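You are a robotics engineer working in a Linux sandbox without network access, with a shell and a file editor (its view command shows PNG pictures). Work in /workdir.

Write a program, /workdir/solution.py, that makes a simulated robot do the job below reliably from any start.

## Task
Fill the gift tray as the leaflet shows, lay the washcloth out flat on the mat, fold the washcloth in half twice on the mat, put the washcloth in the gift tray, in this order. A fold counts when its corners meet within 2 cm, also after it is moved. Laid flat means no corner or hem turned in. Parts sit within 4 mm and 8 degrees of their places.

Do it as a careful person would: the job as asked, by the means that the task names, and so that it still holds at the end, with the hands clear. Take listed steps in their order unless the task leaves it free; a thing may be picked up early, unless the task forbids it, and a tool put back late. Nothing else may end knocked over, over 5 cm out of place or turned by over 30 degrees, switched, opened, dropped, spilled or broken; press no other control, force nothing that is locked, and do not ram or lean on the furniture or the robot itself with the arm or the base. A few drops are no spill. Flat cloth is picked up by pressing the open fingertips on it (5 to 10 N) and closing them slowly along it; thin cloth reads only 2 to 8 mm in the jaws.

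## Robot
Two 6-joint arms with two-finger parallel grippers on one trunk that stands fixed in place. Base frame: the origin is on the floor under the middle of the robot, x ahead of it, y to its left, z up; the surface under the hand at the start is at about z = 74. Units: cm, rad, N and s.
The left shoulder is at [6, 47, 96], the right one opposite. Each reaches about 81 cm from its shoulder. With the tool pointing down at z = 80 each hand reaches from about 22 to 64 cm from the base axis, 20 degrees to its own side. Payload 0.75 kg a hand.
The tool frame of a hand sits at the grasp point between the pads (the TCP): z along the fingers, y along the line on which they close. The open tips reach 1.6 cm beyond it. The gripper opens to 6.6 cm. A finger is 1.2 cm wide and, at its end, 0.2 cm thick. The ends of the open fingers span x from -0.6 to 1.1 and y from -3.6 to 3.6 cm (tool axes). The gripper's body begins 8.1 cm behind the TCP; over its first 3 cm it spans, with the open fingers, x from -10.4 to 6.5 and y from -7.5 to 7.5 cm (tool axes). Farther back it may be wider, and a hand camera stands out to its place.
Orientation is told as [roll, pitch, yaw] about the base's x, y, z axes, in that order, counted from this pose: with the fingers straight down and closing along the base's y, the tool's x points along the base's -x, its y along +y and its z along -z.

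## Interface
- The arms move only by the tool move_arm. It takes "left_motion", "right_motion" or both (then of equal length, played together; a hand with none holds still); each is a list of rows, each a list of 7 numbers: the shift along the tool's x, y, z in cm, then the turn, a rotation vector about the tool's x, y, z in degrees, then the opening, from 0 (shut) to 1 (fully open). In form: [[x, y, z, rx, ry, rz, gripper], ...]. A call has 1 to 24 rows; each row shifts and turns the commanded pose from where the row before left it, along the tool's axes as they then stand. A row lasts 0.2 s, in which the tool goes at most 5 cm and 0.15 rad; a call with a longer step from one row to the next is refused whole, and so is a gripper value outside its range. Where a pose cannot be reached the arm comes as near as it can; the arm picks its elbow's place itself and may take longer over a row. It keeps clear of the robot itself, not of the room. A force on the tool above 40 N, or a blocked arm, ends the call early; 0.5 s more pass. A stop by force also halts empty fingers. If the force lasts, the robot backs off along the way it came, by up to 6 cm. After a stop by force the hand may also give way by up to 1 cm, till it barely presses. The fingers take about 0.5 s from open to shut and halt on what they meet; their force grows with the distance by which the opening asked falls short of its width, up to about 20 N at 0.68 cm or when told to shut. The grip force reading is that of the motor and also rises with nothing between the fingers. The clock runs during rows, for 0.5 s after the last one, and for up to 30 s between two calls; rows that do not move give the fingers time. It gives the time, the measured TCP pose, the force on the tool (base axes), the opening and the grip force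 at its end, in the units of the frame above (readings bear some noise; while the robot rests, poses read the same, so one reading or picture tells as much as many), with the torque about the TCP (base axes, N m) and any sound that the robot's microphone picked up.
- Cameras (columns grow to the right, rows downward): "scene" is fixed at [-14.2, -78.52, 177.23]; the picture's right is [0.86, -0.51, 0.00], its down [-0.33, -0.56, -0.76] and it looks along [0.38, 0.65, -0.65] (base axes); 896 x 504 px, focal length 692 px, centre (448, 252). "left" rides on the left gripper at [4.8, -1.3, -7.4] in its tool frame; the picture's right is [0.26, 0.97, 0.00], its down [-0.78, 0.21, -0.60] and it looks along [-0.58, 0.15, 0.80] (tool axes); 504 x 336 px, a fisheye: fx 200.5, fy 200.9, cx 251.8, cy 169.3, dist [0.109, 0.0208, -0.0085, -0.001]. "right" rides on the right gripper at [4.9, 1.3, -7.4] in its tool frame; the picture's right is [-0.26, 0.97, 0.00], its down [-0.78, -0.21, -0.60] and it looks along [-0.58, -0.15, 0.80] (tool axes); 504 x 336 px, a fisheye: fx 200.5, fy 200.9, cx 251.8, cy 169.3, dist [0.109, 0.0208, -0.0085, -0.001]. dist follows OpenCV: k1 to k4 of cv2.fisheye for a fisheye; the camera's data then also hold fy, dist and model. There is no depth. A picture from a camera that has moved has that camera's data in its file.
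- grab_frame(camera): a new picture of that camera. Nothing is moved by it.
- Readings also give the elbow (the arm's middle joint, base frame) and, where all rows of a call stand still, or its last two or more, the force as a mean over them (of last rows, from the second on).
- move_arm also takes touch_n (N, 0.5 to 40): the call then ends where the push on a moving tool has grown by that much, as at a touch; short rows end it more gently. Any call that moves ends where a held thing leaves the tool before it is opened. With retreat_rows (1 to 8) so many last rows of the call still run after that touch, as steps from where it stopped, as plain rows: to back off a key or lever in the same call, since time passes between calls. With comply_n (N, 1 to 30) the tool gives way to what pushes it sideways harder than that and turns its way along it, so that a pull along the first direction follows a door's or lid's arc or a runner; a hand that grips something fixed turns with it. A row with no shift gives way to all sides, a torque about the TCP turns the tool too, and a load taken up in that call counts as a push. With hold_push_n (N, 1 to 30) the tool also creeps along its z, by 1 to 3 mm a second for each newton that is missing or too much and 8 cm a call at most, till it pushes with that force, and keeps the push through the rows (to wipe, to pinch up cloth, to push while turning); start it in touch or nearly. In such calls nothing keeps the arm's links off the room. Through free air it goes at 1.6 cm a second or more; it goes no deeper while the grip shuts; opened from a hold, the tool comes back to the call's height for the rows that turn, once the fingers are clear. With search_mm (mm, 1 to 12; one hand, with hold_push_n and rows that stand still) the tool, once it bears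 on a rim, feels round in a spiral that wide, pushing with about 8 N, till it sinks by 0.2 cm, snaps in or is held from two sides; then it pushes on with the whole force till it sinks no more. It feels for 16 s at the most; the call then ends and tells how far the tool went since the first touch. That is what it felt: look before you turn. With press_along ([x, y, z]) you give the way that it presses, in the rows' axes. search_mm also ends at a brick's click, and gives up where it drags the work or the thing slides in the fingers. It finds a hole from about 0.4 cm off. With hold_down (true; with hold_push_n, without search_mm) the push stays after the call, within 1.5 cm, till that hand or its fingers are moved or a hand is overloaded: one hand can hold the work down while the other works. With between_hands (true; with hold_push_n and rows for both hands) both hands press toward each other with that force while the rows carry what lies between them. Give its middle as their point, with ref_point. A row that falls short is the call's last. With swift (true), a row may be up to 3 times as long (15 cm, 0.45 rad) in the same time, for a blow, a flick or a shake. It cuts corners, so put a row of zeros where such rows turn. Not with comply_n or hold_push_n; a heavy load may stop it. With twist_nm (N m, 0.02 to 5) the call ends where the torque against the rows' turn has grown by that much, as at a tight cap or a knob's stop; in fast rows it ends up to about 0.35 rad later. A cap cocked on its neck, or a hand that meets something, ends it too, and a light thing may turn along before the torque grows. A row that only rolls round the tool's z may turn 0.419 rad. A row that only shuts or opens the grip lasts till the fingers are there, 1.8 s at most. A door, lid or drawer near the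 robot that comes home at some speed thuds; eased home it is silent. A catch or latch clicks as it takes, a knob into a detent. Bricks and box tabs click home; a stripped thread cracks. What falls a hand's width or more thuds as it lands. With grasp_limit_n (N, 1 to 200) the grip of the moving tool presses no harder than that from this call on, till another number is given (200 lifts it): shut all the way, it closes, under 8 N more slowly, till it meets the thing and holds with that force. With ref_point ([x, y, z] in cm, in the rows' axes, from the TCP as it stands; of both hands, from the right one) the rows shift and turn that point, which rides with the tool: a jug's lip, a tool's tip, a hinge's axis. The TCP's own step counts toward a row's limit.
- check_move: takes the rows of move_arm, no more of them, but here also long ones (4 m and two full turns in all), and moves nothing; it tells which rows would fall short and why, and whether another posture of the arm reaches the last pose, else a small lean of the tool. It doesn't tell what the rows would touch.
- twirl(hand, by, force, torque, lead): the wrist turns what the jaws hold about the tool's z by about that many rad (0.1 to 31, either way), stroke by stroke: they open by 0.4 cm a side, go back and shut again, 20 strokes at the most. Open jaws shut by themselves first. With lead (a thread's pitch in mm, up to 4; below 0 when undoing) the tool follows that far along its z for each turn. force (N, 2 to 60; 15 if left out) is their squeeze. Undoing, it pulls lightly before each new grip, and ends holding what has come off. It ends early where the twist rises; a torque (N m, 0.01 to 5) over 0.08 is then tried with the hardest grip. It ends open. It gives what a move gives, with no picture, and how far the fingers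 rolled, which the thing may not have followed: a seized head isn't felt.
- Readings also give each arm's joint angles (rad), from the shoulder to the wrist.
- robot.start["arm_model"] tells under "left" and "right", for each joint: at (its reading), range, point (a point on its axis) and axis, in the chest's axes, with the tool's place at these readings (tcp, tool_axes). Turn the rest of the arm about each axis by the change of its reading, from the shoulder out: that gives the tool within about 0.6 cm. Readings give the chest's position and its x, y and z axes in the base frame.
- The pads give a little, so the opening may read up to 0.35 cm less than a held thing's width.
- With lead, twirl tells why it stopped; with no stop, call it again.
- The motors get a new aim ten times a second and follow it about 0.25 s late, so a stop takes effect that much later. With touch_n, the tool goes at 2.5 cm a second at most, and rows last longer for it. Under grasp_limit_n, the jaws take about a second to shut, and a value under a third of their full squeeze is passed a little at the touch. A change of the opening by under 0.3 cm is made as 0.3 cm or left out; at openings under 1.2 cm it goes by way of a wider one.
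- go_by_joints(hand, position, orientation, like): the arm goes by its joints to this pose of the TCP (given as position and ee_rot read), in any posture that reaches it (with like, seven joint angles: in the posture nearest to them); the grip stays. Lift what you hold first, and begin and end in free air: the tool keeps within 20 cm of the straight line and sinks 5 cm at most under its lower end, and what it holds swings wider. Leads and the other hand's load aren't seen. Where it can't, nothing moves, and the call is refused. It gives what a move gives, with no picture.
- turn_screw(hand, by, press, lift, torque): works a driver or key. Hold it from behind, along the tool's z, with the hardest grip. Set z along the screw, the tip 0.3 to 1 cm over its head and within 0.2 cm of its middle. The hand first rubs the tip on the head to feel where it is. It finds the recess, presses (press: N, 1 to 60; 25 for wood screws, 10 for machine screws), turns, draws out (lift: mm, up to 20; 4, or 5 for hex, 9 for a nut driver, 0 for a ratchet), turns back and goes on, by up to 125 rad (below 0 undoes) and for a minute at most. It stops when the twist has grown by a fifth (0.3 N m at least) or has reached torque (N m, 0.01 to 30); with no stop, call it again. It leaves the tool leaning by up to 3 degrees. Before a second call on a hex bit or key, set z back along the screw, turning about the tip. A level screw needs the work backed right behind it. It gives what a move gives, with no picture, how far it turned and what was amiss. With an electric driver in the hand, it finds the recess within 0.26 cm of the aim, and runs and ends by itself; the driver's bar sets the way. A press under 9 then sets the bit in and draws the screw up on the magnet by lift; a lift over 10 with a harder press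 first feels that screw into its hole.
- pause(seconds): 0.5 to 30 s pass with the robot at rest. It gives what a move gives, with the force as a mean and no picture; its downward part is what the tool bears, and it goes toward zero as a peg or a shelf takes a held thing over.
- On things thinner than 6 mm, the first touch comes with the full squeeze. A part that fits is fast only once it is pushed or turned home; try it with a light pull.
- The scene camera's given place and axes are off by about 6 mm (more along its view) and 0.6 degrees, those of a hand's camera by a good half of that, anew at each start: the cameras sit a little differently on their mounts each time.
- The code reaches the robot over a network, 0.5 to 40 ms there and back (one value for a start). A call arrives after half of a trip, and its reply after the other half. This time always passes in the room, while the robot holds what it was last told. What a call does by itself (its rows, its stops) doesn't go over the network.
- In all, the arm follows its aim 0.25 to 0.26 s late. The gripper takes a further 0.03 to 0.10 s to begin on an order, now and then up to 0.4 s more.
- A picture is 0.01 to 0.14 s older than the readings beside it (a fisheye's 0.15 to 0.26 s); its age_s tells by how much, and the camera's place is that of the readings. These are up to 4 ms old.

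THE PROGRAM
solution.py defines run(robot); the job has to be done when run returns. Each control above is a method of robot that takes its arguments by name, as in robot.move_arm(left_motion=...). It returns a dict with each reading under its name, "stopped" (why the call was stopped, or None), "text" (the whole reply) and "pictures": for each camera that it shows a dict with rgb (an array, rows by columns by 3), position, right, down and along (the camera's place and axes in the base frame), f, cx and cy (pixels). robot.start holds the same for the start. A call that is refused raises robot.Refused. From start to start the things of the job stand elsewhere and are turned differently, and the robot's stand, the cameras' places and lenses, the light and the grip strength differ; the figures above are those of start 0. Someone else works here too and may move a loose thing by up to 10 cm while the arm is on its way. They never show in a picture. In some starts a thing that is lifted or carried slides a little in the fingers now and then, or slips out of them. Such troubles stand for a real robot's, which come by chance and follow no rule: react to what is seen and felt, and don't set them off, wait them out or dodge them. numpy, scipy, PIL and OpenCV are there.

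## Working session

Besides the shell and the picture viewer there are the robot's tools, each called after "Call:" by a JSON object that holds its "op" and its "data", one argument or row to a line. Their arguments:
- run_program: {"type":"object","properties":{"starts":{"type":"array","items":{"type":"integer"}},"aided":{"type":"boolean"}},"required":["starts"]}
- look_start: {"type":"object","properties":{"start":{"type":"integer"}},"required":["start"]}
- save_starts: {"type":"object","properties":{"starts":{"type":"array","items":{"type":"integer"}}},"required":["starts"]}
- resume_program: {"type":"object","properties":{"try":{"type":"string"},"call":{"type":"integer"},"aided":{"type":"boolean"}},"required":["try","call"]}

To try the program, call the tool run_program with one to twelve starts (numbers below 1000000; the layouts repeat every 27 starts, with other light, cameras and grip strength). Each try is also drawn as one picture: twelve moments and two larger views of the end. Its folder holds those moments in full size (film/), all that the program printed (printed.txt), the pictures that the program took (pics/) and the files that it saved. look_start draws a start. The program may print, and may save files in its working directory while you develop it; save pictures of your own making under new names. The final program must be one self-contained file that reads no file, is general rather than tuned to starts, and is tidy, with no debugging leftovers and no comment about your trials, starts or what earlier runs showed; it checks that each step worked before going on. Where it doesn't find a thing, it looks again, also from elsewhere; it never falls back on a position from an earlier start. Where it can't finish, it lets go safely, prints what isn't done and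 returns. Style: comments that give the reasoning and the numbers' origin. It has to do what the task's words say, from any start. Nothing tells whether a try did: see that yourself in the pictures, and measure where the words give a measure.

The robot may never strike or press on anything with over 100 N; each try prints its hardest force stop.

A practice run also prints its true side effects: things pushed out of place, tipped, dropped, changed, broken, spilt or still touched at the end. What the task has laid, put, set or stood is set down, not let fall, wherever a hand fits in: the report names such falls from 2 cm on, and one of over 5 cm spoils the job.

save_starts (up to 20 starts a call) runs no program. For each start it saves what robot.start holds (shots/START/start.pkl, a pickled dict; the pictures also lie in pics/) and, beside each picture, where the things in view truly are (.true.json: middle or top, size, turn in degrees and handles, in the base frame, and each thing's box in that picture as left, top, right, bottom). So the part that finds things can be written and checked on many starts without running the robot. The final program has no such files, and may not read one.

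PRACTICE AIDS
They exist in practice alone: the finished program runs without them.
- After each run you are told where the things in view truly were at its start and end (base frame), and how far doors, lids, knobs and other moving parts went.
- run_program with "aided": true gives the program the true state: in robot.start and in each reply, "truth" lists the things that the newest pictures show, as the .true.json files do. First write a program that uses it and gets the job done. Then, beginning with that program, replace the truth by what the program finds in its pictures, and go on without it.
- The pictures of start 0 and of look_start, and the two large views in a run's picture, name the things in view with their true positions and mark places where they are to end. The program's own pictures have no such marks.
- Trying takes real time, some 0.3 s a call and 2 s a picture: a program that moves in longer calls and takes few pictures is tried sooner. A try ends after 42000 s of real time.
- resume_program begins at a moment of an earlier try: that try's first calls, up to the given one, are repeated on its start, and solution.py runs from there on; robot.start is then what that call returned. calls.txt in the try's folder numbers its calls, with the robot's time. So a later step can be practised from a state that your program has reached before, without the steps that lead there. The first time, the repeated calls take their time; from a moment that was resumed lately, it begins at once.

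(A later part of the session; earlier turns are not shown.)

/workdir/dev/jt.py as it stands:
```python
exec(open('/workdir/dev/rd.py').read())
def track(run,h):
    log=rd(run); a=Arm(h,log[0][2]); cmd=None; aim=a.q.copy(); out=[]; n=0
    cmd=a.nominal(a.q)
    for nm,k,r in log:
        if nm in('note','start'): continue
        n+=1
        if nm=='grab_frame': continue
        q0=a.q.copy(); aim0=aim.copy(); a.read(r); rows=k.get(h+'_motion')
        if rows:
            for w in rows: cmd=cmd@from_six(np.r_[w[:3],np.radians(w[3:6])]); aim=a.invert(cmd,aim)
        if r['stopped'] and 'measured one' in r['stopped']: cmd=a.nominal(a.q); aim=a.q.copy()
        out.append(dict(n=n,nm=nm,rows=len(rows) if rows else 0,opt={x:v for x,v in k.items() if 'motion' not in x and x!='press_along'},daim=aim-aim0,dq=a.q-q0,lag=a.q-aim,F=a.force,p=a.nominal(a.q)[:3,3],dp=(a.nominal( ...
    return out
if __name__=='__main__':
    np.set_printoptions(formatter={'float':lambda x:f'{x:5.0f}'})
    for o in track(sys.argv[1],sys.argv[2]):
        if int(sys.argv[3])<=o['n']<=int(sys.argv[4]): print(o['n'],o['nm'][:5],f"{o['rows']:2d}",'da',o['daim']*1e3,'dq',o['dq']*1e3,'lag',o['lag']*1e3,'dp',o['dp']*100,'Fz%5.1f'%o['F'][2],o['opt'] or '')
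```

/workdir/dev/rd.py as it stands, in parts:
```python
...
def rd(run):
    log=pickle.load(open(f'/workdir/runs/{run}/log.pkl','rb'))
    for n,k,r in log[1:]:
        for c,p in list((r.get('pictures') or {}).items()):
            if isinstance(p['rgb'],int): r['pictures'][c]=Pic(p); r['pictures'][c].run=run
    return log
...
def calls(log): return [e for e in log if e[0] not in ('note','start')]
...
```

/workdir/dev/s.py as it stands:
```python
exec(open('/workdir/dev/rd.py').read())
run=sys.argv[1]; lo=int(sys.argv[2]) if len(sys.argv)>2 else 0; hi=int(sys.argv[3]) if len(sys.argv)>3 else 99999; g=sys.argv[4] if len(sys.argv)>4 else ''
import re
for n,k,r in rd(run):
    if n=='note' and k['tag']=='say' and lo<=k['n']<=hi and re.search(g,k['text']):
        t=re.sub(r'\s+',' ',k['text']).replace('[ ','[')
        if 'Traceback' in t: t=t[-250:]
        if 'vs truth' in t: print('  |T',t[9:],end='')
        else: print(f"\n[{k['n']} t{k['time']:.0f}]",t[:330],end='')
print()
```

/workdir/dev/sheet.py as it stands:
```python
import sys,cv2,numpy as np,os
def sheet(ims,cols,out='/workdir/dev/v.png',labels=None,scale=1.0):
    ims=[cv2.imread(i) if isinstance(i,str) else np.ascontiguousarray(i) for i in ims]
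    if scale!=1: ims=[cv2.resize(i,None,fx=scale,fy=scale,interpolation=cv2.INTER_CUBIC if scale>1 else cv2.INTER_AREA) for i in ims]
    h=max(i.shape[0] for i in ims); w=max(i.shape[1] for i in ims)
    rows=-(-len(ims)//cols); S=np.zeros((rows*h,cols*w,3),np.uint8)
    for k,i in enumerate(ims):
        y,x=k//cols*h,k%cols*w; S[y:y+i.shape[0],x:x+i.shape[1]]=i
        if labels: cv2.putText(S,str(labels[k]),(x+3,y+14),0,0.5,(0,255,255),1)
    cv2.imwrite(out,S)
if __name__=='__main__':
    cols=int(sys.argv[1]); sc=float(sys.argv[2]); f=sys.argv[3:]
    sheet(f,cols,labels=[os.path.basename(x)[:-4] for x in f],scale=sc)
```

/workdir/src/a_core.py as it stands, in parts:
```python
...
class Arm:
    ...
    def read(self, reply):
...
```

```bash
cd /workdir; python3 dev/s.py 029_start425 0 2000 . | cut -c1-150 | grep -v -E "sweep|way" | sed -n 1,140p
```

```text
[36 t35] audit stock tray 0.07,-0.10,-0.07,0d | insert -0.01,0.03,0.05,-0d | card r 0.00,0.03,-0.02,-0d | card 0.00,0.02,-0.02,-0d | soap 0.22,0.01,-0
[36 t35] tray shift [0. 0. 0.]
[39 t51] refit card rest [0.06 0.02 -0.06 -0.01 -0.16 -0.22] 0.74 92  |T  [0.06 0.05 -0.08] -0.6
[41 t56] take card rest [-0.01 -0.01 0.07] [0.6 0.3 0.6]
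[42 t57] width 3.1 23.1
[47 t64] refit card rest held [0.01 0.09 0.09 -0.04 -0.26 0.4 ] 0.72 59  |T  [0.03 0.02 -0.01] -0.1
[48 t65] set down card rest [0.01 0.12 0.03 0. -0. -0. ] [-3.1 4.6 5.9]
[53 t73] refit insert [-0.04 -0. 0.01 0.01 -0. -0.04] 0.88 242  |T  [-0.05 0.03 0.05] -0.5
[56 t76] STOP stopped in row 5 (left hand): the force on the tool changed by as much as was asked; the commanded pose now lies on the row's line, as f
[67 t94] refit insert [-0.01 -0.1 -0.02 -0.05 -0.33 -0.1 ] 0.91 318  |T  [-0.04 -0.05 0.01] -0.2
[69 t97] take insert [0.12 -0.01 0.09] [0.3 -0.5 2.1]
[70 t98] width 5.74 22.8
[74 t105] refit insert held [0.11 -0.08 0.05 -0.14 0.08 -0.17] 0.83 266  |T  [0.01 -0.06 0.02] 0.2
[75 t107] set down insert [0.03 0.01 0.03 -0.01 -0. 0.01] [0.3 1.4 12.5]
[88 t126] refit insert [-0.18 -0.07 0. -0.08 0.17 0.78] 0.9 314  |T  [-0.08 0.07 0. ] -0.3
[91 t130] take insert [0.03 0.01 0.36] [-0.8 -1.5 0.9]
[92 t131] width 5.74 22.9
[97 t140] refit insert held [-0.04 -0.04 0.02 -0.21 2.16 -0.37] 0.84 265  |T  [0.09 -0.04 0.07] -0.3
[97 t140] refit tray [0.05 0.06 0. 0. 0. -0.08] 0.82 109  |T  [0.12 0.05 -0.04] 0.4
[114 t161] seated insert [-0.09 -0.12 0.1 -0.29 2.82 0.75] 0.19
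[120 t168] seated insert [0.02 -0.02 0.19 -0.26 1.28 1.56] 0.13
[120 t168] LOST the insert is not in its seat
[141 t208] refit insert [0.04 0.04 -0.01 0.7 0.48 -0.1 ] 0.91 319
[145 t212] take insert [0.16 0.09 0.14] [-0.7 -0.3 0.7]
[146 t213] width 5.74 23.0
[150 t217] refit insert held [-0.03 -0.02 -0.02 0. 0.17 -0.01] 0.82 262  |T  [0.11 0.03 0.01] -0.0
[150 t217] refit tray [0.05 0.02 0. 0. 0. -0.19] 0.85 121  |T  [0.06 0.04 -0.02] -0.3
[167 t238] seated insert [0.02 0.11 0.05 0.09 0.4 -0.38] 0.91
[167 t238] refit insert [0.04 0.1 0.09 0.06 0.13 -0.47] 0.9 316  |T  [0.16 -0.02 0.05] 0.2
[170 t244] refit card rest [-0.11 0.06 -0.01 0.02 0.29 0.08] 0.82 94  |T  [-0.09 0.09 -0.01] -0.3
[174 t249] take card [-0.26 -0.07 0.04] [0.6 0.6 1.2]
[175 t250] width 0.19 23.0
[179 t257] refit card held [0.04 -0.05 0.2 -0.01 0.57 -0.45] 0.8 74  |T  [0.07 -0.03 0.17] -0.2
[179 t257] refit insert [-0.01 -0.03 0.02 -0.03 0.13 0.11] 0.78 157  |T  [0.15 -0.06 0.07] 0.3
[181 t260] tap [-0.04 -0.19 0.06 -0.49 0.43 0.52] [-1.7 2.4 12.1]
[198 t280] refit insert [0.14 0.11 0.15 0.04 0.04 -1.08] 0.86 179  |T  [0.08 0.03 0.23] 0.3
[198 t280] seated card [-0.09 -0.07 -0.23 -0.28 -0.3 0.55] 0.84
[198 t280] refit insert [-0. 0. 0.01 0.04 0.02 0. ] 0.87 177  |T  [0.08 0.03 0.24] 0.3
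[201 t285] refit soap [-0.03 0.13 -0.37 -0.08 0.02 -0.03] 0.82 88  |T  [0.02 -0.01 -0.37] 0.4
[203 t288] take soap [0.11 -0.1 0.13] [-0.6 0.3 0.5]
[204 t289] width 5.92 23.3
[208 t295] refit soap held [-0. -0.05 0.1 -0.46 -0.08 0.35] 0.85 82  |T  [-0.02 -0.11 -0.22] -0.2
[208 t295] refit insert [-0.07 -0. -0.21 -0.07 -0.09 0.16] 0.82 223  |T  [0.02 0.02 0.03] 0.4
[225 t315] refit insert [-0.03 0.16 0.02 0.08 0.01 1.88] 0.83 247  |T  [0.08 0.01 0.05] 0.3
[225 t315] seated soap [-0.03 0.05 -0.23 0.85 1. -2.6 ] 0.67
[225 t315] refit insert [-0.02 0.08 0.01 -0.13 -0.16 -0.57] 0.63 200  |T  [0.07 0.08 0.06] -0.3
[228 t319] refit candle [-0.47 0.71 0.01 -0.06 0.02 -0.02] 0.28 26  |T  [-0.11 3.36 0.02] -0.3
[228 t319] LOST the candle is no longer where it was
[235 t327] refit insert [-0.05 -0.08 -0.05 -0.04 -0.06 -0.6 ] 0.75 112  |T  [-0.06 -0.03 -0.1 ] -0.2
[244 t346] refit candle [0.07 0.03 0.1 -0.17 -0.21 0.02] 0.8 72  |T  [0.02 -0.04 -0.22] -0.1
[246 t348] take candle [0.09 0.08 0.11] [0. 0.4 1.5]
[247 t350] width 4.09 22.9
[251 t356] refit candle held [-0.08 0.01 0.03 -0.06 0.68 0.01] 0.75 51  |T  [0. 0.08 -0.18] -0.1
[251 t356] refit insert [0.09 0.05 0.01 -0.04 0.02 0.32] 0.65 75  |T  [0.02 0.01 -0.09] 0.2
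[266 t375] refit insert [0.25 -0.19 0.11 0.02 0.18 -1.18] 0.84 76  |T  [0.12 -0. 0.02] -0.0
[266 t375] seated candle [-0.16 0.03 -0.1 -0.33 -0.04 3.11] 0.78
[266 t375] refit insert [0.01 0.01 0.04 -0.01 0.08 0.06] 0.82 61  |T  [0.14 0. 0.06] 0.0
[269 t378] refit bottle [-0.27 0.09 0.08 0.39 0.27 -0.32] 0.79 116  |T  [0.07 -0.01 0.09] 3.7
[273 t383] take bottle [0.08 -0.02 0.22] [0.1 -0.2 1. ]
[274 t384] width 2.98 23.6
[278 t391] refit bottle held [-0.07 -0.01 -0.11 0.28 0.06 -0.02] 0.65 62  |T  [0.07 -0.05 -0.01] 4.0
[278 t391] refit insert [0.07 0.12 0.28 -0.11 -0.16 -0.23] 0.75 141  |T  [0.21 0.12 0.35] -0.2
[292 t406] refit insert [0.1 0.1 -0.24 -0.11 0.13 -0.01] 0.83 175  |T  [0.1 -0.01 0.1 ] -0.2
[292 t406] seated bottle [-0.1 -0.04 -0.12 0.53 0.37 0.22] 0.75
[292 t406] refit insert [0. 0. -0.04 -0.1 0.15 0.06] 0.83 177  |T  [0.1 -0. 0.06] -0.1
[295 t430] refit lip balm [0.56 -0.1 -0.35 2.76 9.03 1.88] 0.73 100
[299 t435] take lip balm [-0.07 0.09 -0.36] [-3.8 -0.3 12.2]
[300 t436] width 1.55 23.5
[304 t442] refit lip balm held [-0.2 -0.09 0.07 -0.19 4.74 -0.08] 0.66 59
[305 t443] set down lip balm [0.23 0.03 0.24 0.01 0. -0.01] [-4.1 -3.2 6.9]
[316 t462] refit lip balm [0.01 -0.12 -0.07 -0.08 -0.03 0. ] 0.67 104
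[318 t464] take lip balm [-0.25 0.11 0.1 ] [0. 0.7 0.7]
[319 t466] width 1.58 23.2
[323 t471] refit lip balm held [-0.14 -0.07 -0.01 -0.6 0.31 0.15] 0.61 48
[324 t472] set down lip balm [0.01 0.13 0.79 0.01 -0. -0. ] [1.8 4.6 -2. ]
[335 t490] refit lip balm [0.01 -0.02 -0.09 -0.15 0.1 0.06] 0.8 113  |T  [-0.07 -0.1 -0.11] 151.5
[339 t495] take lip balm [0.11 -0.01 -1.18] [-0.2 -2.1 0.5]
[340 t496] LOST the right hand missed the lip balm
[350 t513] refit lip balm [0. -0.01 -0.08 -0.19 0.09 -0. ] 0.81 114  |T  [-0.06 -0.09 -0.07] 151.5
[354 t518] take lip balm [0.01 -0.27 -1.49] [0.3 0.2 1.8]
[355 t519] LOST the right hand missed the lip balm
[365 t535] refit lip balm [-0.01 0.01 -0.09 -0.17 0.1 0.06] 0.82 116  |T  [-0.05 -0.13 -0.14] 151.5
[369 t540] take lip balm [0.02 0.04 -0.96] [-0.9 -2.2 0.9]
[370 t542] LOST the right hand missed the lip balm
[380 t557] refit lip balm [0.07 -0. -0.06 -0.09 -0.11 -0.06] 0.78 110  |T  [-0.09 -0.09 -0.1 ] 151.5
[384 t562] take lip balm [0.01 -0.28 -1.22] [0.7 -0.6 0.9]
[385 t563] LOST the right hand missed the lip balm
[395 t580] refit lip balm [-0.02 -0.01 -0.04 -0.2 -0.03 -0.06] 0.84 117  |T  [-0.06 -0.13 -0.11] 151.4
[399 t584] take lip balm [-0.04 -0.2 -1.23] [-0.7 -0.1 0.6]
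[400 t585] LOST the right hand missed the lip balm
[410 t600] refit lip balm [0.03 -0.02 -0.08 -0.13 0.03 0.02] 0.79 111  |T  [-0.06 -0.12 -0.12] 151.4
[414 t605] take lip balm [0.06 -0.43 -1.41] [-0.9 -1. 1. ]
[415 t606] LOST the right hand missed the lip balm
[425 t622] refit lip balm [-0. -0. -0.07 -0.21 0.19 0.13] 0.83 116  |T  [-0.02 -0.12 -0.11] 151.6
[429 t626] take lip balm [0.03 -0.58 -1.49] [-0.8 0.1 1.1]
[430 t628] LOST the right hand missed the lip balm
[440 t644] refit lip balm [0. -0.01 -0.1 -0.03 0.11 0.07] 0.76 107  |T  [-0.07 -0.12 -0.11] 151.6
[444 t648] take lip balm [-0.01 -0.35 -1.33] [-0.8 -0.6 0.6]
[445 t650] LOST the right hand missed the lip balm
[452 t659] st(things[shape], lambda: self.pack(shape)) ~~~~~~~~~~~~^^^^^^^^^^^^^^^^^^^^^^^^^^^^^^^^^^^^^^^^^ File "solution.py", line 1619, in persist
[460 t672] flat? [23.68 17.64 18.62 13.19] 4.38 267 [32.9 21.32 50.42 23.34 58.12 40.29 45. 41.68]
[460 t672] pair 0.0
[460 t672] one hand left [56.74 39.78] 0.7
[463 t678] tip moved [-1.41 0.67] [99. 100.]
[467 t683] pinch left off [0.29 0.1 0.2 ] F [-3.1 2.3 17.4] w 0.5 lean 0
[480 t707] flat? [13.36 27.65 45.45 17.18] 7.56 414 [33.13 12.98 30.48 -14.53 63.3 16.91 46.15 15.97]
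[480 t707] pair 0.78 [55.2 15.96] sq 0.45 cost 0.12 [29.82 6.13] sq 0.71 cost 0.00
[483 t712] tip moved [-0.2 0.25] [103. 93.]
[487 t717] pinch left off [0.23 -0.22 0. ] F [-3.9 3.2 10.5] w 0.34 lean 0
[490 t720] tip moved [-0.31 0.6 ] [118. 108.]
[494 t724] pinch right off [0.45 0.6 0.4 ] F [-0.8 -1.7 3.2] w 0.43 lean 0
[497 t730] stretch 26.7 25.85 [1.6 -7.5 1.9] [1.2 6.6 1.6] 0.34 0.43
[504 t742] flat? [25.39 28.26 24.97 29.11] 1.7 722 [40.2 -20.04 67.09 -11.36 59.82 12.54 32. 3.99]
[504 t742] pair 1.76 [35.71 6.93] sq 0.74 cost 0.00 [40.59 -19.91] sq 0.78 cost 0.00
[507 t747] tip moved [-0.14 0.22] [99. 97.]
[511 t752] pinch right off [0.5 0.19 -0.02] F [-1.8 -1.7 10.9] w 0.34 lean 0
[514 t754] tip moved [-0.3 -0.07] [98. 99.]
[518 t759] pinch left off [-0.08 -0.34 -0.01] F [-2.7 3.7 11.6] w 0.25 lean 0
[521 t766] stretch 26.9 26.51 [2.2 -3.7 1.4] [1. 4.1 0.9] 0.25 0.28
[522 t766] stretch 28.9 27.48 [1.8 -9.5 1.4] [0.5 9.1 2. ] 0.25 0.31
[533 t783] flat? [29.65 27.09 28.62 28.55] 0.89 806 [30.22 -13.82 57.3 -14.83 59.36 13.72 30.89 15.82]
[533 t783] pair 2.29 [30.95 15.23] sq 0.80 cost 0.00 [29.89 -12.98] sq 0.67 cost 0.00
[536 t790] tip moved [-0.1 -0.01] [102. 95.]
[540 t795] pinch left off [0.25 -0.2 -0.02] F [-3. 3.5 16.9] w 0.34 lean 0
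[543 t797] tip moved [-1. 1.49] [123. 104.]
[547 t807] pinch right off [0.38 0.38 0.01] F [-1.9 -4.9 10.2] w 1.8 lean 0
[550 t813] stretch 26.9 26.63 [1. -3.2 1.5] [1.4 1.4 0.4] 0.31 1.52
[551 t813] stretch 28.9 28.61 [1.1 -2.4 0.7] [1.3 3. 1.1] 0.31 1.52
[552 t814] stretch 30.9 30.68 [2.8 -3.1 1.1] [1.1 3.2 1.2] 0.31 1.52
[553 t815] stretch 32.9 32.7 [1.2 -2.6 1. ] [0.9 1.9 2. ] 0.31 1.52
[554 t816] stretch 34.9 34.57 [1.4 -2.4 1.4] [1.7 2.2 1.7] 0.31 1.52
[565 t833] flat? [20.63 19.5 19.17 30.99] 7.51 294 [24.71 6.06 43.77 10.16 61.85 16.54 32.13 25.31]
[565 t833] pair 0.67 [57.15 18.3 ] sq 0.48 cost 0.12 [32.62 7.43] sq 0.42 cost 0.22
[568 t839] tip moved [0.19 -0.08] [95. 59.]
[572 t844] pinch right off [0.56 0.09 -0.07] F [-2.2 -5.3 8. ] w 0.4 lean 12
[575 t846] tip moved [-0.28 -0.43] [111. 72.]
[579 t851] pinch left off [0.23 -0.12 0.01] F [-0.3 0.5 9.7] w 0.28 lean 0
[582 t858] stretch 25.4 24.81 [2.5 -4.9 1.5] [1.6 5. 2.1] 0.25 0.37
[583 t858] stretch 27.4 25.91 [1.8 -9.6 1.4] [0.6 9.7 1.2] 0.28 0.4
```

```bash
cd /workdir; cat dev/t_call.py | head -40; python3 dev/jt.py 029_start425 right 330 341 2>&1 | cut -c1-220; ls runs/029_start425
```

```text
exec(open('/workdir/dev/rd.py').read())
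# t_call.py RUN hand lo hi : commanded vs reached per call
run,h,lo,hi=sys.argv[1],sys.argv[2],int(sys.argv[3]),int(sys.argv[4]); C=calls(rd(run))
for i in range(lo,hi+1):
    n,k,r=C[i-1]; rows=k.get(h+'_motion')
    print(i,n,'t%.1f'%r.get('time',0),len(rows) if rows else '',np.round(r.get(h+'_position',0),1),np.round(r.get(h+'_joint angles',0),2),np.round(r.get(h+'_contact_force',0),0),r.get(h+'_gripper_width'),r.get('stopped') or '')
330 move_ 10 da [  190   -95   226   -14   -56 -1042] dq [  179   -97   217   -14   -55 -1042] lag [   -5    43   -46    -7    25    13] dp [ -921   315  -139] Fz  0.4 
331 pause  0 da [    0     0     0     0     0     0] dq [    0    -0     1    -0    -0     0] lag [   -5    43   -45    -7    25    14] dp [   -2    -0     1] Fz  0.2 {'seconds': 0.5}
333 move_  9 da [  -94   135   222     8  -354  -940] dq [  -90    97   239     6  -359  -937] lag [   -0     5   -29    -9    21    17] dp [  442  -163 -1217] Fz  1.1 
334 pause  0 da [    0     0     0     0     0     0] dq [    0    -0     2    -0    -1     0] lag [   -0     5   -28    -9    20    17] dp [   -1    -1    -4] Fz  1.0 {'seconds': 0.5}
336 move_  1 da [  -11    28    15     1   -41    -2] dq [   -3    24    21     2   -46   -10] lag [    7     2   -22    -8    14     9] dp [   12    -5  -189] Fz  1.0 
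337 move_  1 da [   -2     3   -16     1    -6    14] dq [   -4     6    -7     2    -9     5] lag [    5     5   -12    -6    11    -0] dp [   31    15   -14] Fz  0.9 
338 move_  1 da [   11     0    -0    -1     0     1] dq [    0     2    -4    -5     7     8] lag [   -6     7   -16   -10    18     7] dp [    5    -8     2] Fz -0.2 
339 move_  8 da [    0    53    38     1   -70   -15] dq [    1    54    27     2   -65    -9] lag [   -5     8   -27    -9    23    12] dp [  -23   -17  -361] Fz  0.5 {'touch_n': 20}
340 move_  5 da [    1   -83   -52    -0   105     2] dq [    1   -55   -44    -0   100    -1] lag [   -5    37   -19    -9    17    10] dp [    2    11   412] Fz -0.8 
341 move_  1 da [   -0   -38   -28    -0    57    -0] dq [    0   -40   -25     4    55    -2] lag [   -4    35   -17    -5    15     8] dp [   -6     8   284] Fz -1.3 
calls.txt
film
film.png
log.pkl
pics
pics_0.pkl
pics_1.pkl
pics_2.pkl
printed.txt
solution.py
```

```bash
cd /workdir; cat src/a_core.py
```

```text
import contextlib
import copy
import itertools

import cv2
import numpy as np
from scipy.ndimage import gaussian_filter1d, minimum_filter1d
from scipy.optimize import least_squares
from scipy.spatial.distance import cdist

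TABLE = 74.0      # height of the table top; all heights are calibrated to it
TIP = 1.6         # the fingertips reach this far beyond the TCP
TIPS = np.array([0.4, 0.0, TIP])   # the middle between their ends, in the tool frame
FULL_OPEN = 6.6   # widest opening of the jaws
AHEAD, UP = np.array([1.0, 0.0, 0.0]), np.array([0.0, 0.0, 1.0])
DOWN_AXES = np.diag([-1.0, 1.0, -1.0])   # tool axes at roll = pitch = yaw = 0


class Trouble(Exception):
    """A step did not work; the text says which."""


class Lost(Trouble):
    """A move, a grasp or a placing failed in a way that is worth another try."""


# A picture that shows nothing of use leaves a fit without points; that is worth another try too.
MISHAPS = (Lost, ValueError, IndexError, cv2.error)


# ---------------------------------------------------------------------------
# Poses (4 x 4 matrices, cm; angles named yaw or tilt are in degrees)
# ---------------------------------------------------------------------------

def rot(vector):
    return cv2.Rodrigues(np.array(vector, float))[0]


def rotvec(R):
    axis = np.array([R[2, 1] - R[1, 2], R[0, 2] - R[2, 0], R[1, 0] - R[0, 1]]) / 2
    sin, cos = np.linalg.norm(axis), (np.trace(R) - 1) / 2
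    if cos < -0.9:
        return cv2.Rodrigues(np.ascontiguousarray(R))[0].ravel()
    return axis * (np.arctan2(sin, cos) / sin if sin > 1e-12 else 1.0)


def pose(position=(0, 0, 0), R=None):
    M = np.eye(4)
    M[:3, 3] = position
    if R is not None:
        M[:3, :3] = R
    return M


def spin(yaw):
    return rot(UP * np.radians(yaw))


def upright(x, y, z, yaw):
    return pose((x, y, z), spin(yaw))


def yaw_of(M):
    return bearing(M[:2, 0])


def bearing(v):
    return np.degrees(np.arctan2(v[1], v[0]))


def heading(yaw):
    return spin(yaw)[:, 0]


def wrap(angle, period=360.0):
    return (angle + period / 2) % period - period / 2


def unit(v):
    return v / np.maximum(np.linalg.norm(v, axis=-1, keepdims=True), 1e-9)


def norm(v):
    return np.linalg.norm(v, axis=-1)


def inv(M):
    return pose(-M[:3, :3].T @ M[:3, 3], M[:3, :3].T)


def apply(M, points):
    return np.asarray(points, float) @ M[:3, :3].T + M[:3, 3]


def from_six(v):
    return pose(v[:3], rot(v[3:]))


def to_six(M):
    return np.r_[M[:3, 3], rotvec(M[:3, :3])]


def shifted(M, by):
    return pose(M[:3, 3] + by, M[:3, :3])


def raised(M, height):
    return shifted(M, UP * height)


def orthonormal(R):
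    u, _, vt = np.linalg.svd(R)
    return u @ vt


def camera_pose(picture):
    axes = np.c_[picture["right"], picture["down"], picture["along"]]
    return pose(picture["position"], orthonormal(axes))


# ---------------------------------------------------------------------------
# Arms
# ---------------------------------------------------------------------------

JOINTS = [0, 1, 3, 4, 5, 6]   # the third of the seven readings is a dummy
HAND_LENGTH = 20.0            # wrist centre to TCP, from the arm model
WRIST_REACH = 59.3            # upper arm 30.6 + forearm 30, less a bend of the elbow
ELBOW_LIMIT = 2.47            # the arm silently stays short of bends over about 2.53 rad
# Friction and gravity leave each joint this far from its aim (rad) after a move
# up (1) or down (-1) its range. They are first values; each arm refines them.
JOINT_LAG = {1: (-0.006, 0.002, 0.0, -0.005, -0.004, -0.008), -1: (0.006, 0.022, 0.02, 0.005, 0.006, 0.008)}
# The robot keeps these corners of the hand (fingers, rail, camera, back; tool
# axes) off its base plate. They and the limits come from check_move's answers.
HAND_CORNERS = np.array([[x, side * y, z] for side in (1, -1) for x, y, z in (
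    (1.5, 3.6, 1.6), (2.2, 4.9, -1.0), (-1.6, 4.9, -1.0), (3.3, 7.4, -4.2), (-3.4, 7.4, -4.2), (6.6, 1.5, -6.4),
    (-9.8, 2.0, -9.5))])
PLATE_FRONT, PLATE_TOP = 18.7, 84.5


class Arm:
    """Kinematics and state of one arm.

    The readings come from the motors and are off by constant joint offsets.
    `nominal` maps joints to the pose that the robot reports and is commanded
    in; `true` maps them to where the hand really is, once calibrated.
    """

    def __init__(self, name, start):
        model = start["arm_model"][name]
        chest = np.array(start["chest position"])
        self.name = name
        self.side = 1 if name == "left" else -1
        self.rest = np.array(model["at"])[JOINTS]
        self.range = np.array(model["range"])[JOINTS]
        self.points = np.array(model["point"])[JOINTS] + chest
        self.axes = unit(np.array(model["axis"])[JOINTS])
        self.home = pose(model["tcp"] + chest, orthonormal(np.array(model["tool_axes"]).T))
        self.shoulder = self.points[1]
        self.errors = np.zeros(18)   # joint offsets, camera mount, arm base
        self.lag = {way: np.array(lag) for way, lag in JOINT_LAG.items()}
        self.opening, self.view = 1.0, None
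        self.read(start)
        self.lose_aim()
        self.mounts = [to_six(inv(self.nominal(self.q)) @ camera_pose(start["pictures"][name]))]

    def read(self, reply):
        roll, pitch, yaw = reply[self.name + "_ee_rot"]
        R = rot([0, 0, yaw]) @ rot([0, pitch, 0]) @ rot([roll, 0, 0]) @ DOWN_AXES
        # The pose is told to 0.1 mm, the joints only to 1 mrad: refine them.
        joints = np.array(reply[self.name + "_joint angles"])[JOINTS]
        self.q = self.invert(pose(reply[self.name + "_position"], R), joints)
        self.force = np.array(reply[self.name + "_contact_force"])
        self.width = reply[self.name + "_gripper_width"]
        self.squeeze = reply[self.name + "_gripper_force"]

    def chain(self, q):
        """Tool pose and its Jacobian by the product of the joints' turns."""
        M, axes, points = np.eye(4), [], []
        for axis, point, angle in zip(self.axes, self.points, q - self.rest):
            axes.append(M[:3, :3] @ axis)
            points.append(apply(M, point))
            R = rot(axis * angle)
            M = M @ pose(point - R @ point, R)
        M = M @ self.home
        return M, np.vstack([np.cross(axes, M[:3, 3] - np.array(points)).T, np.array(axes).T])

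    def nominal(self, q):
        return self.chain(q)[0]

    def invert(self, target, q):
        """Damped Newton steps from q to the joints of a nominal pose."""
        scale = np.r_[1, 1, 1, [HAND_LENGTH] * 3]
        for _ in range(40):
            M, J = self.chain(q)
            miss = scale * np.r_[target[:3, 3] - M[:3, 3], rotvec(target[:3, :3] @ M[:3, :3].T)]
            if np.abs(miss).max() < 1e-3:
                break
            J = J * scale[:, None]
            step = np.linalg.solve(J.T @ J + 0.05 * np.eye(6), J.T @ miss)
            q = q + step / max(1.0, np.abs(step).max() / 0.4)
        return q

    def base(self, errors):
        return pose(self.shoulder) @ from_six(errors[12:]) @ pose(-self.shoulder)

    def true(self, q, errors=None):
        errors = self.errors if errors is None else errors
        return self.base(errors) @ self.nominal(q + errors[:6])

    def mount(self, errors=None):
        """True pose of the camera in the tool frame."""
        errors = self.errors if errors is None else errors
        return from_six(errors[6:12]) @ self.told_mount()

    def told_mount(self):
        return from_six(np.mean(self.mounts, axis=0))

    @property
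    def tool(self):
        return self.true(self.q)

    pose = tool

    def solve(self, target, reach=WRIST_REACH):
        """Joints (elbow up, wrist unflipped) for a true pose, or None."""
        target = inv(self.base(self.errors)) @ target
        wrist = target[:3, 3] - HAND_LENGTH * target[:3, 2] - self.shoulder
        if norm(wrist) > reach:
            return None
        azimuth = np.radians(bearing(wrist))
        q = np.array([azimuth * self.axes[0, 2], 0.3, 1.4, 0.0, 1.2, 0.0])
        sideways = self.nominal(q)[:3, :2].T @ target[:3, 0]
        q[5] = np.arctan2(sideways[1], sideways[0]) * np.sign(self.axes[5] @ self.home[:3, 2])
        q = self.invert(target, q)
        if norm(to_six(inv(self.nominal(q)) @ target)) > 0.02:
            return None
        q = q - self.errors[:6]
        q[5] = wrap(q[5], 2 * np.pi)
        inside = (q > self.range[:, 0] + 0.05) & (q < self.range[:, 1] - 0.05)
        # A nearly straight wrist would make the forearm spin: keep it bent.
        return q if inside.all() and q[4] > 0.15 and abs(q[3]) < 1.4 else None

    def meets_plate(self, M):
        x, y, z = apply(M, HAND_CORNERS).T
        # The arms' own feet stand on the plate and are taller.
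        wall = np.where(np.abs(np.abs(y) - abs(self.shoulder[1])) < 12, PLATE_TOP + 6, PLATE_TOP)
        return ((x < PLATE_FRONT) & (z < wall)).any()

    def can(self, *poses):
        """Whether the arm reaches all these poses with some room to spare."""
        for M in poses:
            q = None if self.meets_plate(M) else self.solve(M, WRIST_REACH - 0.5)
            if q is None or q[2] > ELBOW_LIMIT:
                return False
        return True

    def azimuth(self, point):
        return bearing(np.asarray(point)[:2] - self.shoulder[:2])

    def hand(self, point, yaw, tilt=0.0, lean=None, held=(0, 0, 0)):
        """Tool pose with its point `held` at a place: fingers down and the camera
        looking along yaw, then tilted so that the fingers point toward the
        direction lean (away from the shoulder, if none is given)."""
        lean = self.azimuth(point) if lean is None else lean
        R = rot(np.radians(tilt) * heading(lean - 90)) @ spin(yaw) @ DOWN_AXES
        return pose(np.array(point) - R @ held, R)

    def leaning(self, M, held=(0, 0, 0)):
        """A pose, tilted about a point of the tool as far as the arm needs to reach it."""
        point = apply(M, held)
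        for tilt in np.radians(np.arange(0, 70, 2)):
            R = rot(tilt * heading(self.azimuth(point) - 90)) @ M[:3, :3]
            if norm(point - R @ held - HAND_LENGTH * R[:, 2] - self.shoulder) < WRIST_REACH - 1.5:
                break
        return pose(point - R @ held, R)

    def reaching(self, point, yaw, tilt=0.0, held=(0, 0, 0)):
        return self.leaning(self.hand(point, yaw, tilt, None, held), held)

    def viewing(self, point, distance, yaw, tilt=0.0, ahead=8.0):
        """A pose from which the camera sees a point so many degrees ahead of the
        fingers' direction. The fingers leave -8 to 18 degrees free."""
        for more in range(int(tilt), 75, 3):
            M = self.hand(point, yaw, more)
            sight = rot([0, -np.radians(ahead), 0])[:, 2]
            M[:3, 3] = point - M[:3, :3] @ (distance * sight + self.mount()[:3, 3])
            if self.can(M):
                return M
        return None

    def lose_aim(self):
        """Rows count from the robot's aim, which is unknown at first and after a
        stop or a push. The next long free move shows it again."""
        self.aim, self.lost_aim = self.q - (self.lag[1] + self.lag[-1]) / 2, True

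    def aim_for(self, q, q_from):
        """The aim that friction turns into the joints q, coming from q_from."""
        ways = [q - q_from > 0.002, q - q_from < -0.002]
        return q - np.select(ways, [self.lag[1], self.lag[-1]], self.q - self.aim)

    def learn(self, turned):
        """After a free move, joints that slid show their lag, or else the aim."""
        slid = np.abs(turned) > 0.03
        surplus = (self.q - self.aim - np.where(turned > 0, self.lag[1], self.lag[-1])) * slid
        if self.lost_aim or np.abs(surplus).max() > 0.04:
            self.aim, self.lost_aim = self.aim + surplus, slid.sum() < 5
        else:
            for way in self.lag:
                self.lag[way] += 0.25 * surplus * (np.sign(turned) == way)


def eased(count):
    """Shares of a path after each of so many rows, slower at both ends."""
    middle = np.arange(count) + 0.5
    steps = np.minimum(1.0, np.minimum(middle, count - middle) / 1.5)
    return np.cumsum(steps) / steps.sum()


class Body:
    """Both arms: motion, grip and pictures."""

    def __init__(self, robot):
        self.robot = robot
        self.left, self.right = self.arms = [Arm(name, robot.start) for name in ("left", "right")]
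        self.moved = False
        self.table_colour = {}

    def call(self, control, **arguments):
        try:
            reply = getattr(self.robot, control)(**arguments)
        except self.robot.Refused as refusal:
            raise Trouble(f"{control} was refused: {refusal}") from None
        for arm in self.arms:
            arm.read(reply)
        self.moved = control != "pause"
        return reply

    def pause(self, seconds=0.5):
        self.call("pause", seconds=seconds)

    @staticmethod
    def line(arm, start, end, count):
        """Rows for a straight way of the TCP. The orientation follows the
        joints, so that the wrist turns the way that its range allows."""
        first, last = arm.nominal(start), arm.nominal(end)
        rows, before = [], first
        for share in eased(count):
            M = arm.nominal(start + share * (end - start))
            M[:3, 3] = first[:3, 3] + share * (last[:3, 3] - first[:3, 3])
            rows.append(to_six(inv(before) @ M))
            before = M
        return np.array(rows)

    def play(self, aims, speed=20.0, openings=None, **options):
        """Runs the arms together through their lists of aims; False if stopped."""
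        rows = {arm: [] for arm in aims}
        for leg in range(len(next(iter(aims.values())))):
            for count in itertools.count(1):
                lines = [self.line(arm, ([arm.aim] + way)[leg], way[leg], count) for arm, way in aims.items()]
                steps = np.vstack(lines)
                # A row lasts 0.2 s and may turn by 0.15 rad.
                if norm(steps[:, :3]).max() <= speed * 0.2 and norm(steps[:, 3:]).max() <= 0.145:
                    break
            for arm, steps in zip(aims, lines):
                rows[arm].extend(steps)
        for arm, way in aims.items():
            if openings and arm in openings:
                arm.opening = float(np.clip(openings[arm] / FULL_OPEN, 0, 1))
            rows[arm] = [[*map(float, row[:3]), *map(float, np.degrees(row[3:])), arm.opening]
                         for row in rows[arm]]
            arm.aim = way[-1]
        for first in range(0, len(rows[arm]), 24):
            motions = {arm.name + "_motion": rows[arm][first:first + 24] for arm in aims}
            reply = self.call("move_arm", **motions, **options)
            if reply["stopped"] or "out of reach" in reply["text"]:
                for arm in aims:
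                    arm.lose_aim()
                return False
        return True

    def move_both(self, paths, speed=20.0, openings=None, free=True, **options):
        """Moves hands through lists of true poses; False if stopped on the way.
        `free` says that nothing but a light load acts on the hands at the end."""
        aims, last_start = {}, {}
        for arm, path in paths.items():
            joints = [arm.solve(M, WRIST_REACH + 0.7) for M in path]
            if any(q is None for q in joints):
                raise Lost(f"the {arm.name} hand cannot reach {path[-1][:3, 3].round()}")
            aims[arm] = [arm.aim_for(q, before) for q, before in zip(joints, [arm.q] + joints)]
            last_start[arm] = ([arm.q] + joints)[-2]
        arrived = self.play(aims, speed, openings, **options)
        if arrived and free:
            for arm in paths:
                arm.learn(arm.q - last_start[arm])
        return arrived

    def move(self, arm, *path, speed=20.0, opening=None, **options):
        return self.move_both({arm: path}, speed, None if opening is None else {arm: opening}, **options)

    def creep(self, arm, target, point=(0, 0, 0), within=0.12, tries=3):
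        """Corrects a pose in free air till a point of the tool is where the target
        has it. Every move scatters by about 1 mm, so less is a matter of luck."""
        def miss():
            return norm((apply(arm.tool, point) - apply(target, point)) * (1, 1, 0.5))

        for _ in range(tries):
            if miss() < within:
                break
            self.move(arm, target, speed=5.0)
        return miss()

    def push(self, arm, force, rows, opening=None, **options):
        """Presses straight down with a force for so many rows; then, if an
        opening is given, the jaws go to it while the push lasts."""
        motion = [[0.0] * 6 + [arm.opening]] * rows
        if opening is not None:
            arm.opening = opening / FULL_OPEN
            motion += [[0.0] * 6 + [arm.opening]] * 2
        reply = self.call("move_arm", **{arm.name + "_motion": motion}, hold_push_n=force,
                          press_along=(-arm.tool[2, :3]).tolist(), **options)
        arm.lose_aim()
        return reply

    def grip(self, arms, opening, limit=200):
        """Sets the jaws of one or two hands; the second row lets them settle."""
        arms = arms if isinstance(arms, (list, tuple)) else [arms]
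        for arm in arms:
            arm.opening = float(np.clip(opening / FULL_OPEN, 0, 1))
        motions = {arm.name + "_motion": [[0.0] * 6 + [arm.opening]] * 2 for arm in arms}
        self.call("move_arm", **motions, grasp_limit_n=limit)

    def look(self, arm):
        """A picture from a hand, with the calibrated pose of its camera."""
        if self.moved:
            self.pause()   # pictures are 0.26 s old, and the arm trails by as much
        picture = self.robot.grab_frame(camera=arm.name)["pictures"][arm.name]
        told = camera_pose(picture)
        if len(arm.mounts) < 6:
            arm.mounts.append(to_six(inv(arm.nominal(arm.q)) @ told))
        arm.q = arm.invert(told @ inv(arm.told_mount()), arm.q)
        view = View(picture, arm.tool @ arm.mount(), arm)
        if arm.name not in self.table_colour:
            self.table_colour[arm.name] = view.find_table_colour()
        view.balance(self.table_colour[arm.name])
        arm.view = view
        return view
```

```bash
cd /workdir; cat dev/rd.py | head -60; python3 - <<'E'
exec(open('/workdir/dev/rd.py').read())
C=calls(rd('029_start425'))
for i in (336,337,338,339,340):
    n,k,r=C[i-1]; print(i,n,np.round(r['right_position'],2),np.round(r['right_ee_rot'],2),np.round(r['right_joint angles'],2),r['stopped'],len(k.get('right_motion',[])),np.round(np.array(k['right_motion'])[:,:3].sum(0),2))
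print(C[338][2]['text'][:1500])
E
```

```text
import sys,pickle,glob; sys.path.insert(0,'/workdir/dev')
import os,time
SRC=sorted(glob.glob('/workdir/src/[a-y]_*.py'))
exec(''.join(open(f).read() for f in SRC))
from sheet import sheet
np.set_printoptions(precision=2,suppress=True,linewidth=200)
import functools
@functools.lru_cache(2)
def _chunk(run,k): return pickle.load(open(f'/workdir/runs/{run}/pics_{k}.pkl','rb'))
class Pic(dict):
    def __getitem__(s,key):
        v=dict.__getitem__(s,key)
        return cv2.imdecode(_chunk(s.run,v//70)[v%70],cv2.IMREAD_UNCHANGED) if key=='rgb' else v
def rd(run):
    log=pickle.load(open(f'/workdir/runs/{run}/log.pkl','rb'))
    for n,k,r in log[1:]:
        for c,p in list((r.get('pictures') or {}).items()):
            if isinstance(p['rgb'],int): r['pictures'][c]=Pic(p); r['pictures'][c].run=run
    return log
def runs(*prefixes): return sorted(f.split('/')[-2] for r in prefixes for f in glob.glob(f'/workdir/runs/{r}*/log.pkl'))
def calls(log): return [e for e in log if e[0] not in ('note','start')]
def tdict(tr): return {a['name']+('_goal' if 'top' in a and a['name']=='gift tray' else ''):a for a in tr or []}
def views(log, final=True, only=None):
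    """Views of a log; calibration pictures get the final calibration"""
    st=log[0][2]; arms={h:Arm(h,st) for h in ('left','right')}; out=[]; tr=tdict(st.get('truth'))
    cal=[k for n,k,r in log if n=='note' and k['tag']=='cal']
    for n,k,r in log:
        if r.get('truth'): tr={**tr,**tdict(r['truth'])}
        if n=='grab_frame': pic=r['pictures'][k['camera']]
        if n=='note' and k['tag']=='view' and (only is None or k['n'] in only):
            a=arms[k['arm']]; a.q=k['q']; a.errors=k['errors']; a.mounts=k['mounts']; a.width=k['width']
            if final and cal and k['n']<=cal[0]['n']: a.errors=cal[0]['errors'][a.name]; a.mounts=cal[0]['mounts'][a.name]
            v=View(pic,a.tool@a.mount(),a); v.balance(k['colour']); v.truth=tr; v.n=k['n']; v.width=a.width; out.append(v)
    return out
def bgr(v): return np.uint8(v.rgb[:,:,::-1]).copy()
def TPv(v,name): a=v.truth[name]; return upright(*a['centre'],a.get('yaw',0))
def rectify(v,F,xr,yr,res,z=0):
    X,Y=np.meshgrid(np.arange(xr[0],xr[1],res),np.arange(yr[1],yr[0],-res))
    uv=v.project(apply(F,np.stack([X,Y,np.full_like(X,z)],-1))).astype(np.float32)
    return cv2.remap(bgr(v),uv[...,0],uv[...,1],cv2.INTER_CUBIC)
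def says(run, grep=''):
    for n,k,r in rd(run):
        if n=='note' and k['tag']=='say' and grep in k['text']: print(f"[{k['n']} t{k['time']:.0f}]",k['text'])
def shots(log):
    """(call number, camera, picture, scene tag)"""
    out=[]; n=0
    for i,(nm,k,r) in enumerate(log):
        if nm in('note','start'): continue
        n+=1
        if nm=='grab_frame':
            nx=log[i+1][1] if i+1<len(log) else {}
            out.append((n,k['camera'],r['pictures'][k['camera']],nx.get('name','')))
    return out
def crop(p,P,half=130):
    C=inv(camera_pose(p)); c=apply(C,P); u=np.array([p['cx'],p['cy']])+p['f']*c[:2]/c[2]; h=int(half*140/c[2])
    im=cv2.getRectSubPix(np.ascontiguousarray(p['rgb'][:,:,::-1]),(3*h,2*h),tuple(map(float,u))); return cv2.resize(im,(504,336),interpolation=cv2.INTER_CUBIC)
def film(run,lo=0,hi=9999,cams=('scene','left','right'),cols=5,scale=0.75,P=(40,0,85),half=130,out='/workdir/dev/v.png',show=True):
    S=[s for s in shots(rd(run)) if lo<=s[0]<=hi and s[1] in cams]
    ims=[crop(p,P,half) if c=='scene' else p['rgb'][:,:,::-1] for n,c,p,t in S]; lab=[f'{run[-2:]} {n} {c[0]} {t}' for n,c,p,t in S]
    if show: sheet(ims,cols,labels=lab,scale=scale,out=out)
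336 move_arm [37.46 -4.12 84.25] [-0.03  0.01  2.41] [ 0.94  0.73  0.    1.18 -0.02  1.2  -1.46] None 1 [ 0.51 -0.04  1.9 ]
337 move_arm [37.77 -3.97 84.11] [-0.04  0.01  2.4 ] [ 0.94  0.74  0.    1.18 -0.02  1.19 -1.46] None 1 [ 0.02 -0.59 -0.32]
338 move_arm [37.82 -4.05 84.13] [-0.03  0.02  2.4 ] [ 0.94  0.74  0.    1.18 -0.02  1.2  -1.45] None 1 [-0.53  0.06 -0.01]
339 move_arm [37.59 -4.22 80.52] [-0.02  0.02  2.41] [ 0.94  0.79  0.    1.2  -0.02  1.13 -1.46] None 8 [-0.    0.66  3.83]
340 move_arm [37.61 -4.11 84.64] [-0.02  0.02  2.41] [ 0.94  0.74  0.    1.16 -0.02  1.23 -1.46] None 5 [-0.06 -0.75 -5.82]
time: 494.9
left_position: [29.68, 38.61, 102.16]
left_ee_rot: [0.124, -0.156, -0.913]
left_contact_force: [0.0, 0.0, 0.2]
left_ft_torque: [-0.02, 0.03, 0.01]
left_gripper_width: 6.6
left_gripper_force: 0.1
left_joint angles: [0.36, -0.48, 0.0, 2.171, -0.024, 1.255, -0.539]
left_elbow: [-2.01, 49.99, 125.39]
right_position: [37.59, -4.22, 80.52]
right_ee_rot: [-0.017, 0.016, 2.41]
right_contact_force: [-0.2, -2.1, 0.5]
right_ft_torque: [0.01, 0.0, -0.06]
right_gripper_width: 3.78
right_gripper_force: 0.1
right_joint angles: [0.941, 0.791, 0.0, 1.204, -0.019, 1.129, -1.461]
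right_elbow: [21.0, -26.4, 112.9]
right joints allow a turn about the tool's z of: [4.538, -1.571]
chest position: [0.0, -0.0, 96.0]
chest axes: [[1.0, 0.0, 0.0], [0.0, 1.0, 0.0], [0.0, 0.0, 1.0]]
```

```bash
cd /workdir; cat dev/jt.py; cat dev/log.py; sed -n 60,100p dev/rd.py
```

```text
exec(open('/workdir/dev/rd.py').read())
def track(run,h):
    log=rd(run); a=Arm(h,log[0][2]); cmd=None; aim=a.q.copy(); out=[]; n=0
    cmd=a.nominal(a.q)
    for nm,k,r in log:
        if nm in('note','start'): continue
        n+=1
        if nm=='grab_frame': continue
        q0=a.q.copy(); aim0=aim.copy(); a.read(r); rows=k.get(h+'_motion')
        if rows:
            for w in rows: cmd=cmd@from_six(np.r_[w[:3],np.radians(w[3:6])]); aim=a.invert(cmd,aim)
        if r['stopped'] and 'measured one' in r['stopped']: cmd=a.nominal(a.q); aim=a.q.copy()
        out.append(dict(n=n,nm=nm,rows=len(rows) if rows else 0,opt={x:v for x,v in k.items() if 'motion' not in x and x!='press_along'},daim=aim-aim0,dq=a.q-q0,lag=a.q-aim,F=a.force,p=a.nominal(a.q)[:3,3],dp=(a.nominal(a.q)-a.nominal(q0))[:3,3],q=a.q.copy(),t=r['time']))
    return out
if __name__=='__main__':
    np.set_printoptions(formatter={'float':lambda x:f'{x:5.0f}'})
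    for o in track(sys.argv[1],sys.argv[2]):
        if int(sys.argv[3])<=o['n']<=int(sys.argv[4]): print(o['n'],o['nm'][:5],f"{o['rows']:2d}",'da',o['daim']*1e3,'dq',o['dq']*1e3,'lag',o['lag']*1e3,'dp',o['dp']*100,'Fz%5.1f'%o['F'][2],o['opt'] or '')


# ---- development only: logging wrapper ----
import pickle, traceback, time
np.set_printoptions(precision=2, suppress=True, linewidth=200)
class Logged:
    def __init__(s, robot):
        s.r = robot; s.start = robot.start; s.Refused = robot.Refused; s.log = [('start', {}, robot.start)]
        s.truth = {a['name'] + ('_goal' if 'top' in a and a['name'] == 'gift tray' else ''): a for a in robot.start.get('truth') or []}
        s.time = 0; s.n = 0
    def __getattr__(s, name):
        f = getattr(s.r, name)
        def g(**k):
            r = f(**k); s.n += 1; s.log.append((name, k, r)); s.time = r.get('time', s.time)
            for a in r.get('truth') or []:
                s.truth[a['name'] + ('_goal' if 'top' in a and a['name'] == 'gift tray' else '')] = a
            if r.get('stopped'): s.note('say', text='STOP ' + str(r['stopped']))
            if 'out of reach' in r['text']: s.note('say', text='SHORT ' + str([l for l in r['text'].split(chr(10)) if 'out of reach' in l]))
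            return r
        return g
    def note(s, tag, **k): s.log.append(('note', dict(tag=tag, n=s.n, time=s.time, **k), {}))
    def save(s):
        pics = [p for _, _, r in s.log[1:] for p in (r.get('pictures') or {}).values()]
        for k in range(0, len(pics), 70):
            pickle.dump([cv2.imencode('.png', np.ascontiguousarray(p['rgb']))[1] for p in pics[k:k + 70]], open(f'pics_{k // 70}.pkl', 'wb'))
        for k, p in enumerate(pics): p['rgb'] = k
        pickle.dump(s.log, open('log.pkl', 'wb'))
LOG = None
_look = Body.look
def _logged_look(self, arm):
    v = _look(self, arm)
    LOG.note('view', arm=arm.name, q=v.q, errors=arm.errors.copy(), mounts=list(arm.mounts), width=arm.width, camera=v.camera, tool=v.tool, colour=self.table_colour[arm.name])
    return v
Body.look = _logged_look
def say(*a): LOG.note('say', text=' '.join(map(str, a)))
def logged(main):
    def run(robot):
        global LOG
        LOG = Logged(robot); t0 = time.time()
        try: main(LOG)
        except Exception as e: LOG.note('say', text=traceback.format_exc()); print('EXC', repr(e))
        finally:
            LOG.save(); print('sim', LOG.time, 'real', round(time.time() - t0), 'cpu', round(time.process_time()))
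    return run
def TP(name):
    a = LOG.truth[name]; return upright(*a['centre'], a.get('yaw', 0))
    if show: sheet(ims,cols,labels=lab,scale=scale,out=out)
    return ims,lab
TN={'tray':'gift tray','insert':'wooden insert','candle':'lavender candle','bottle':'bath salts bottle','lip balm':'lip balm','soap':'honey soap','card':'gift card','card rest':'card rest'}
SHAPES=[TRAY,INSERT,CANDLE,BOTTLE,BALM,SOAP,CARD,REST]
def calG(log):
    cal=[k for n,k,r in log if n=='note' and k['tag']=='cal'][0]
    for n,k,r in log:
        t=tdict(r.get('truth'))
        if 'mat' in t: return cal['mat']@inv(upright(*t['mat']['top'],0))
def truepose(tr,sh,G):
    a=tr[TN[sh.name]]; return G@upright(*a['centre'],a['yaw'])@pose((0,0,-a['size'][2]/2))
```

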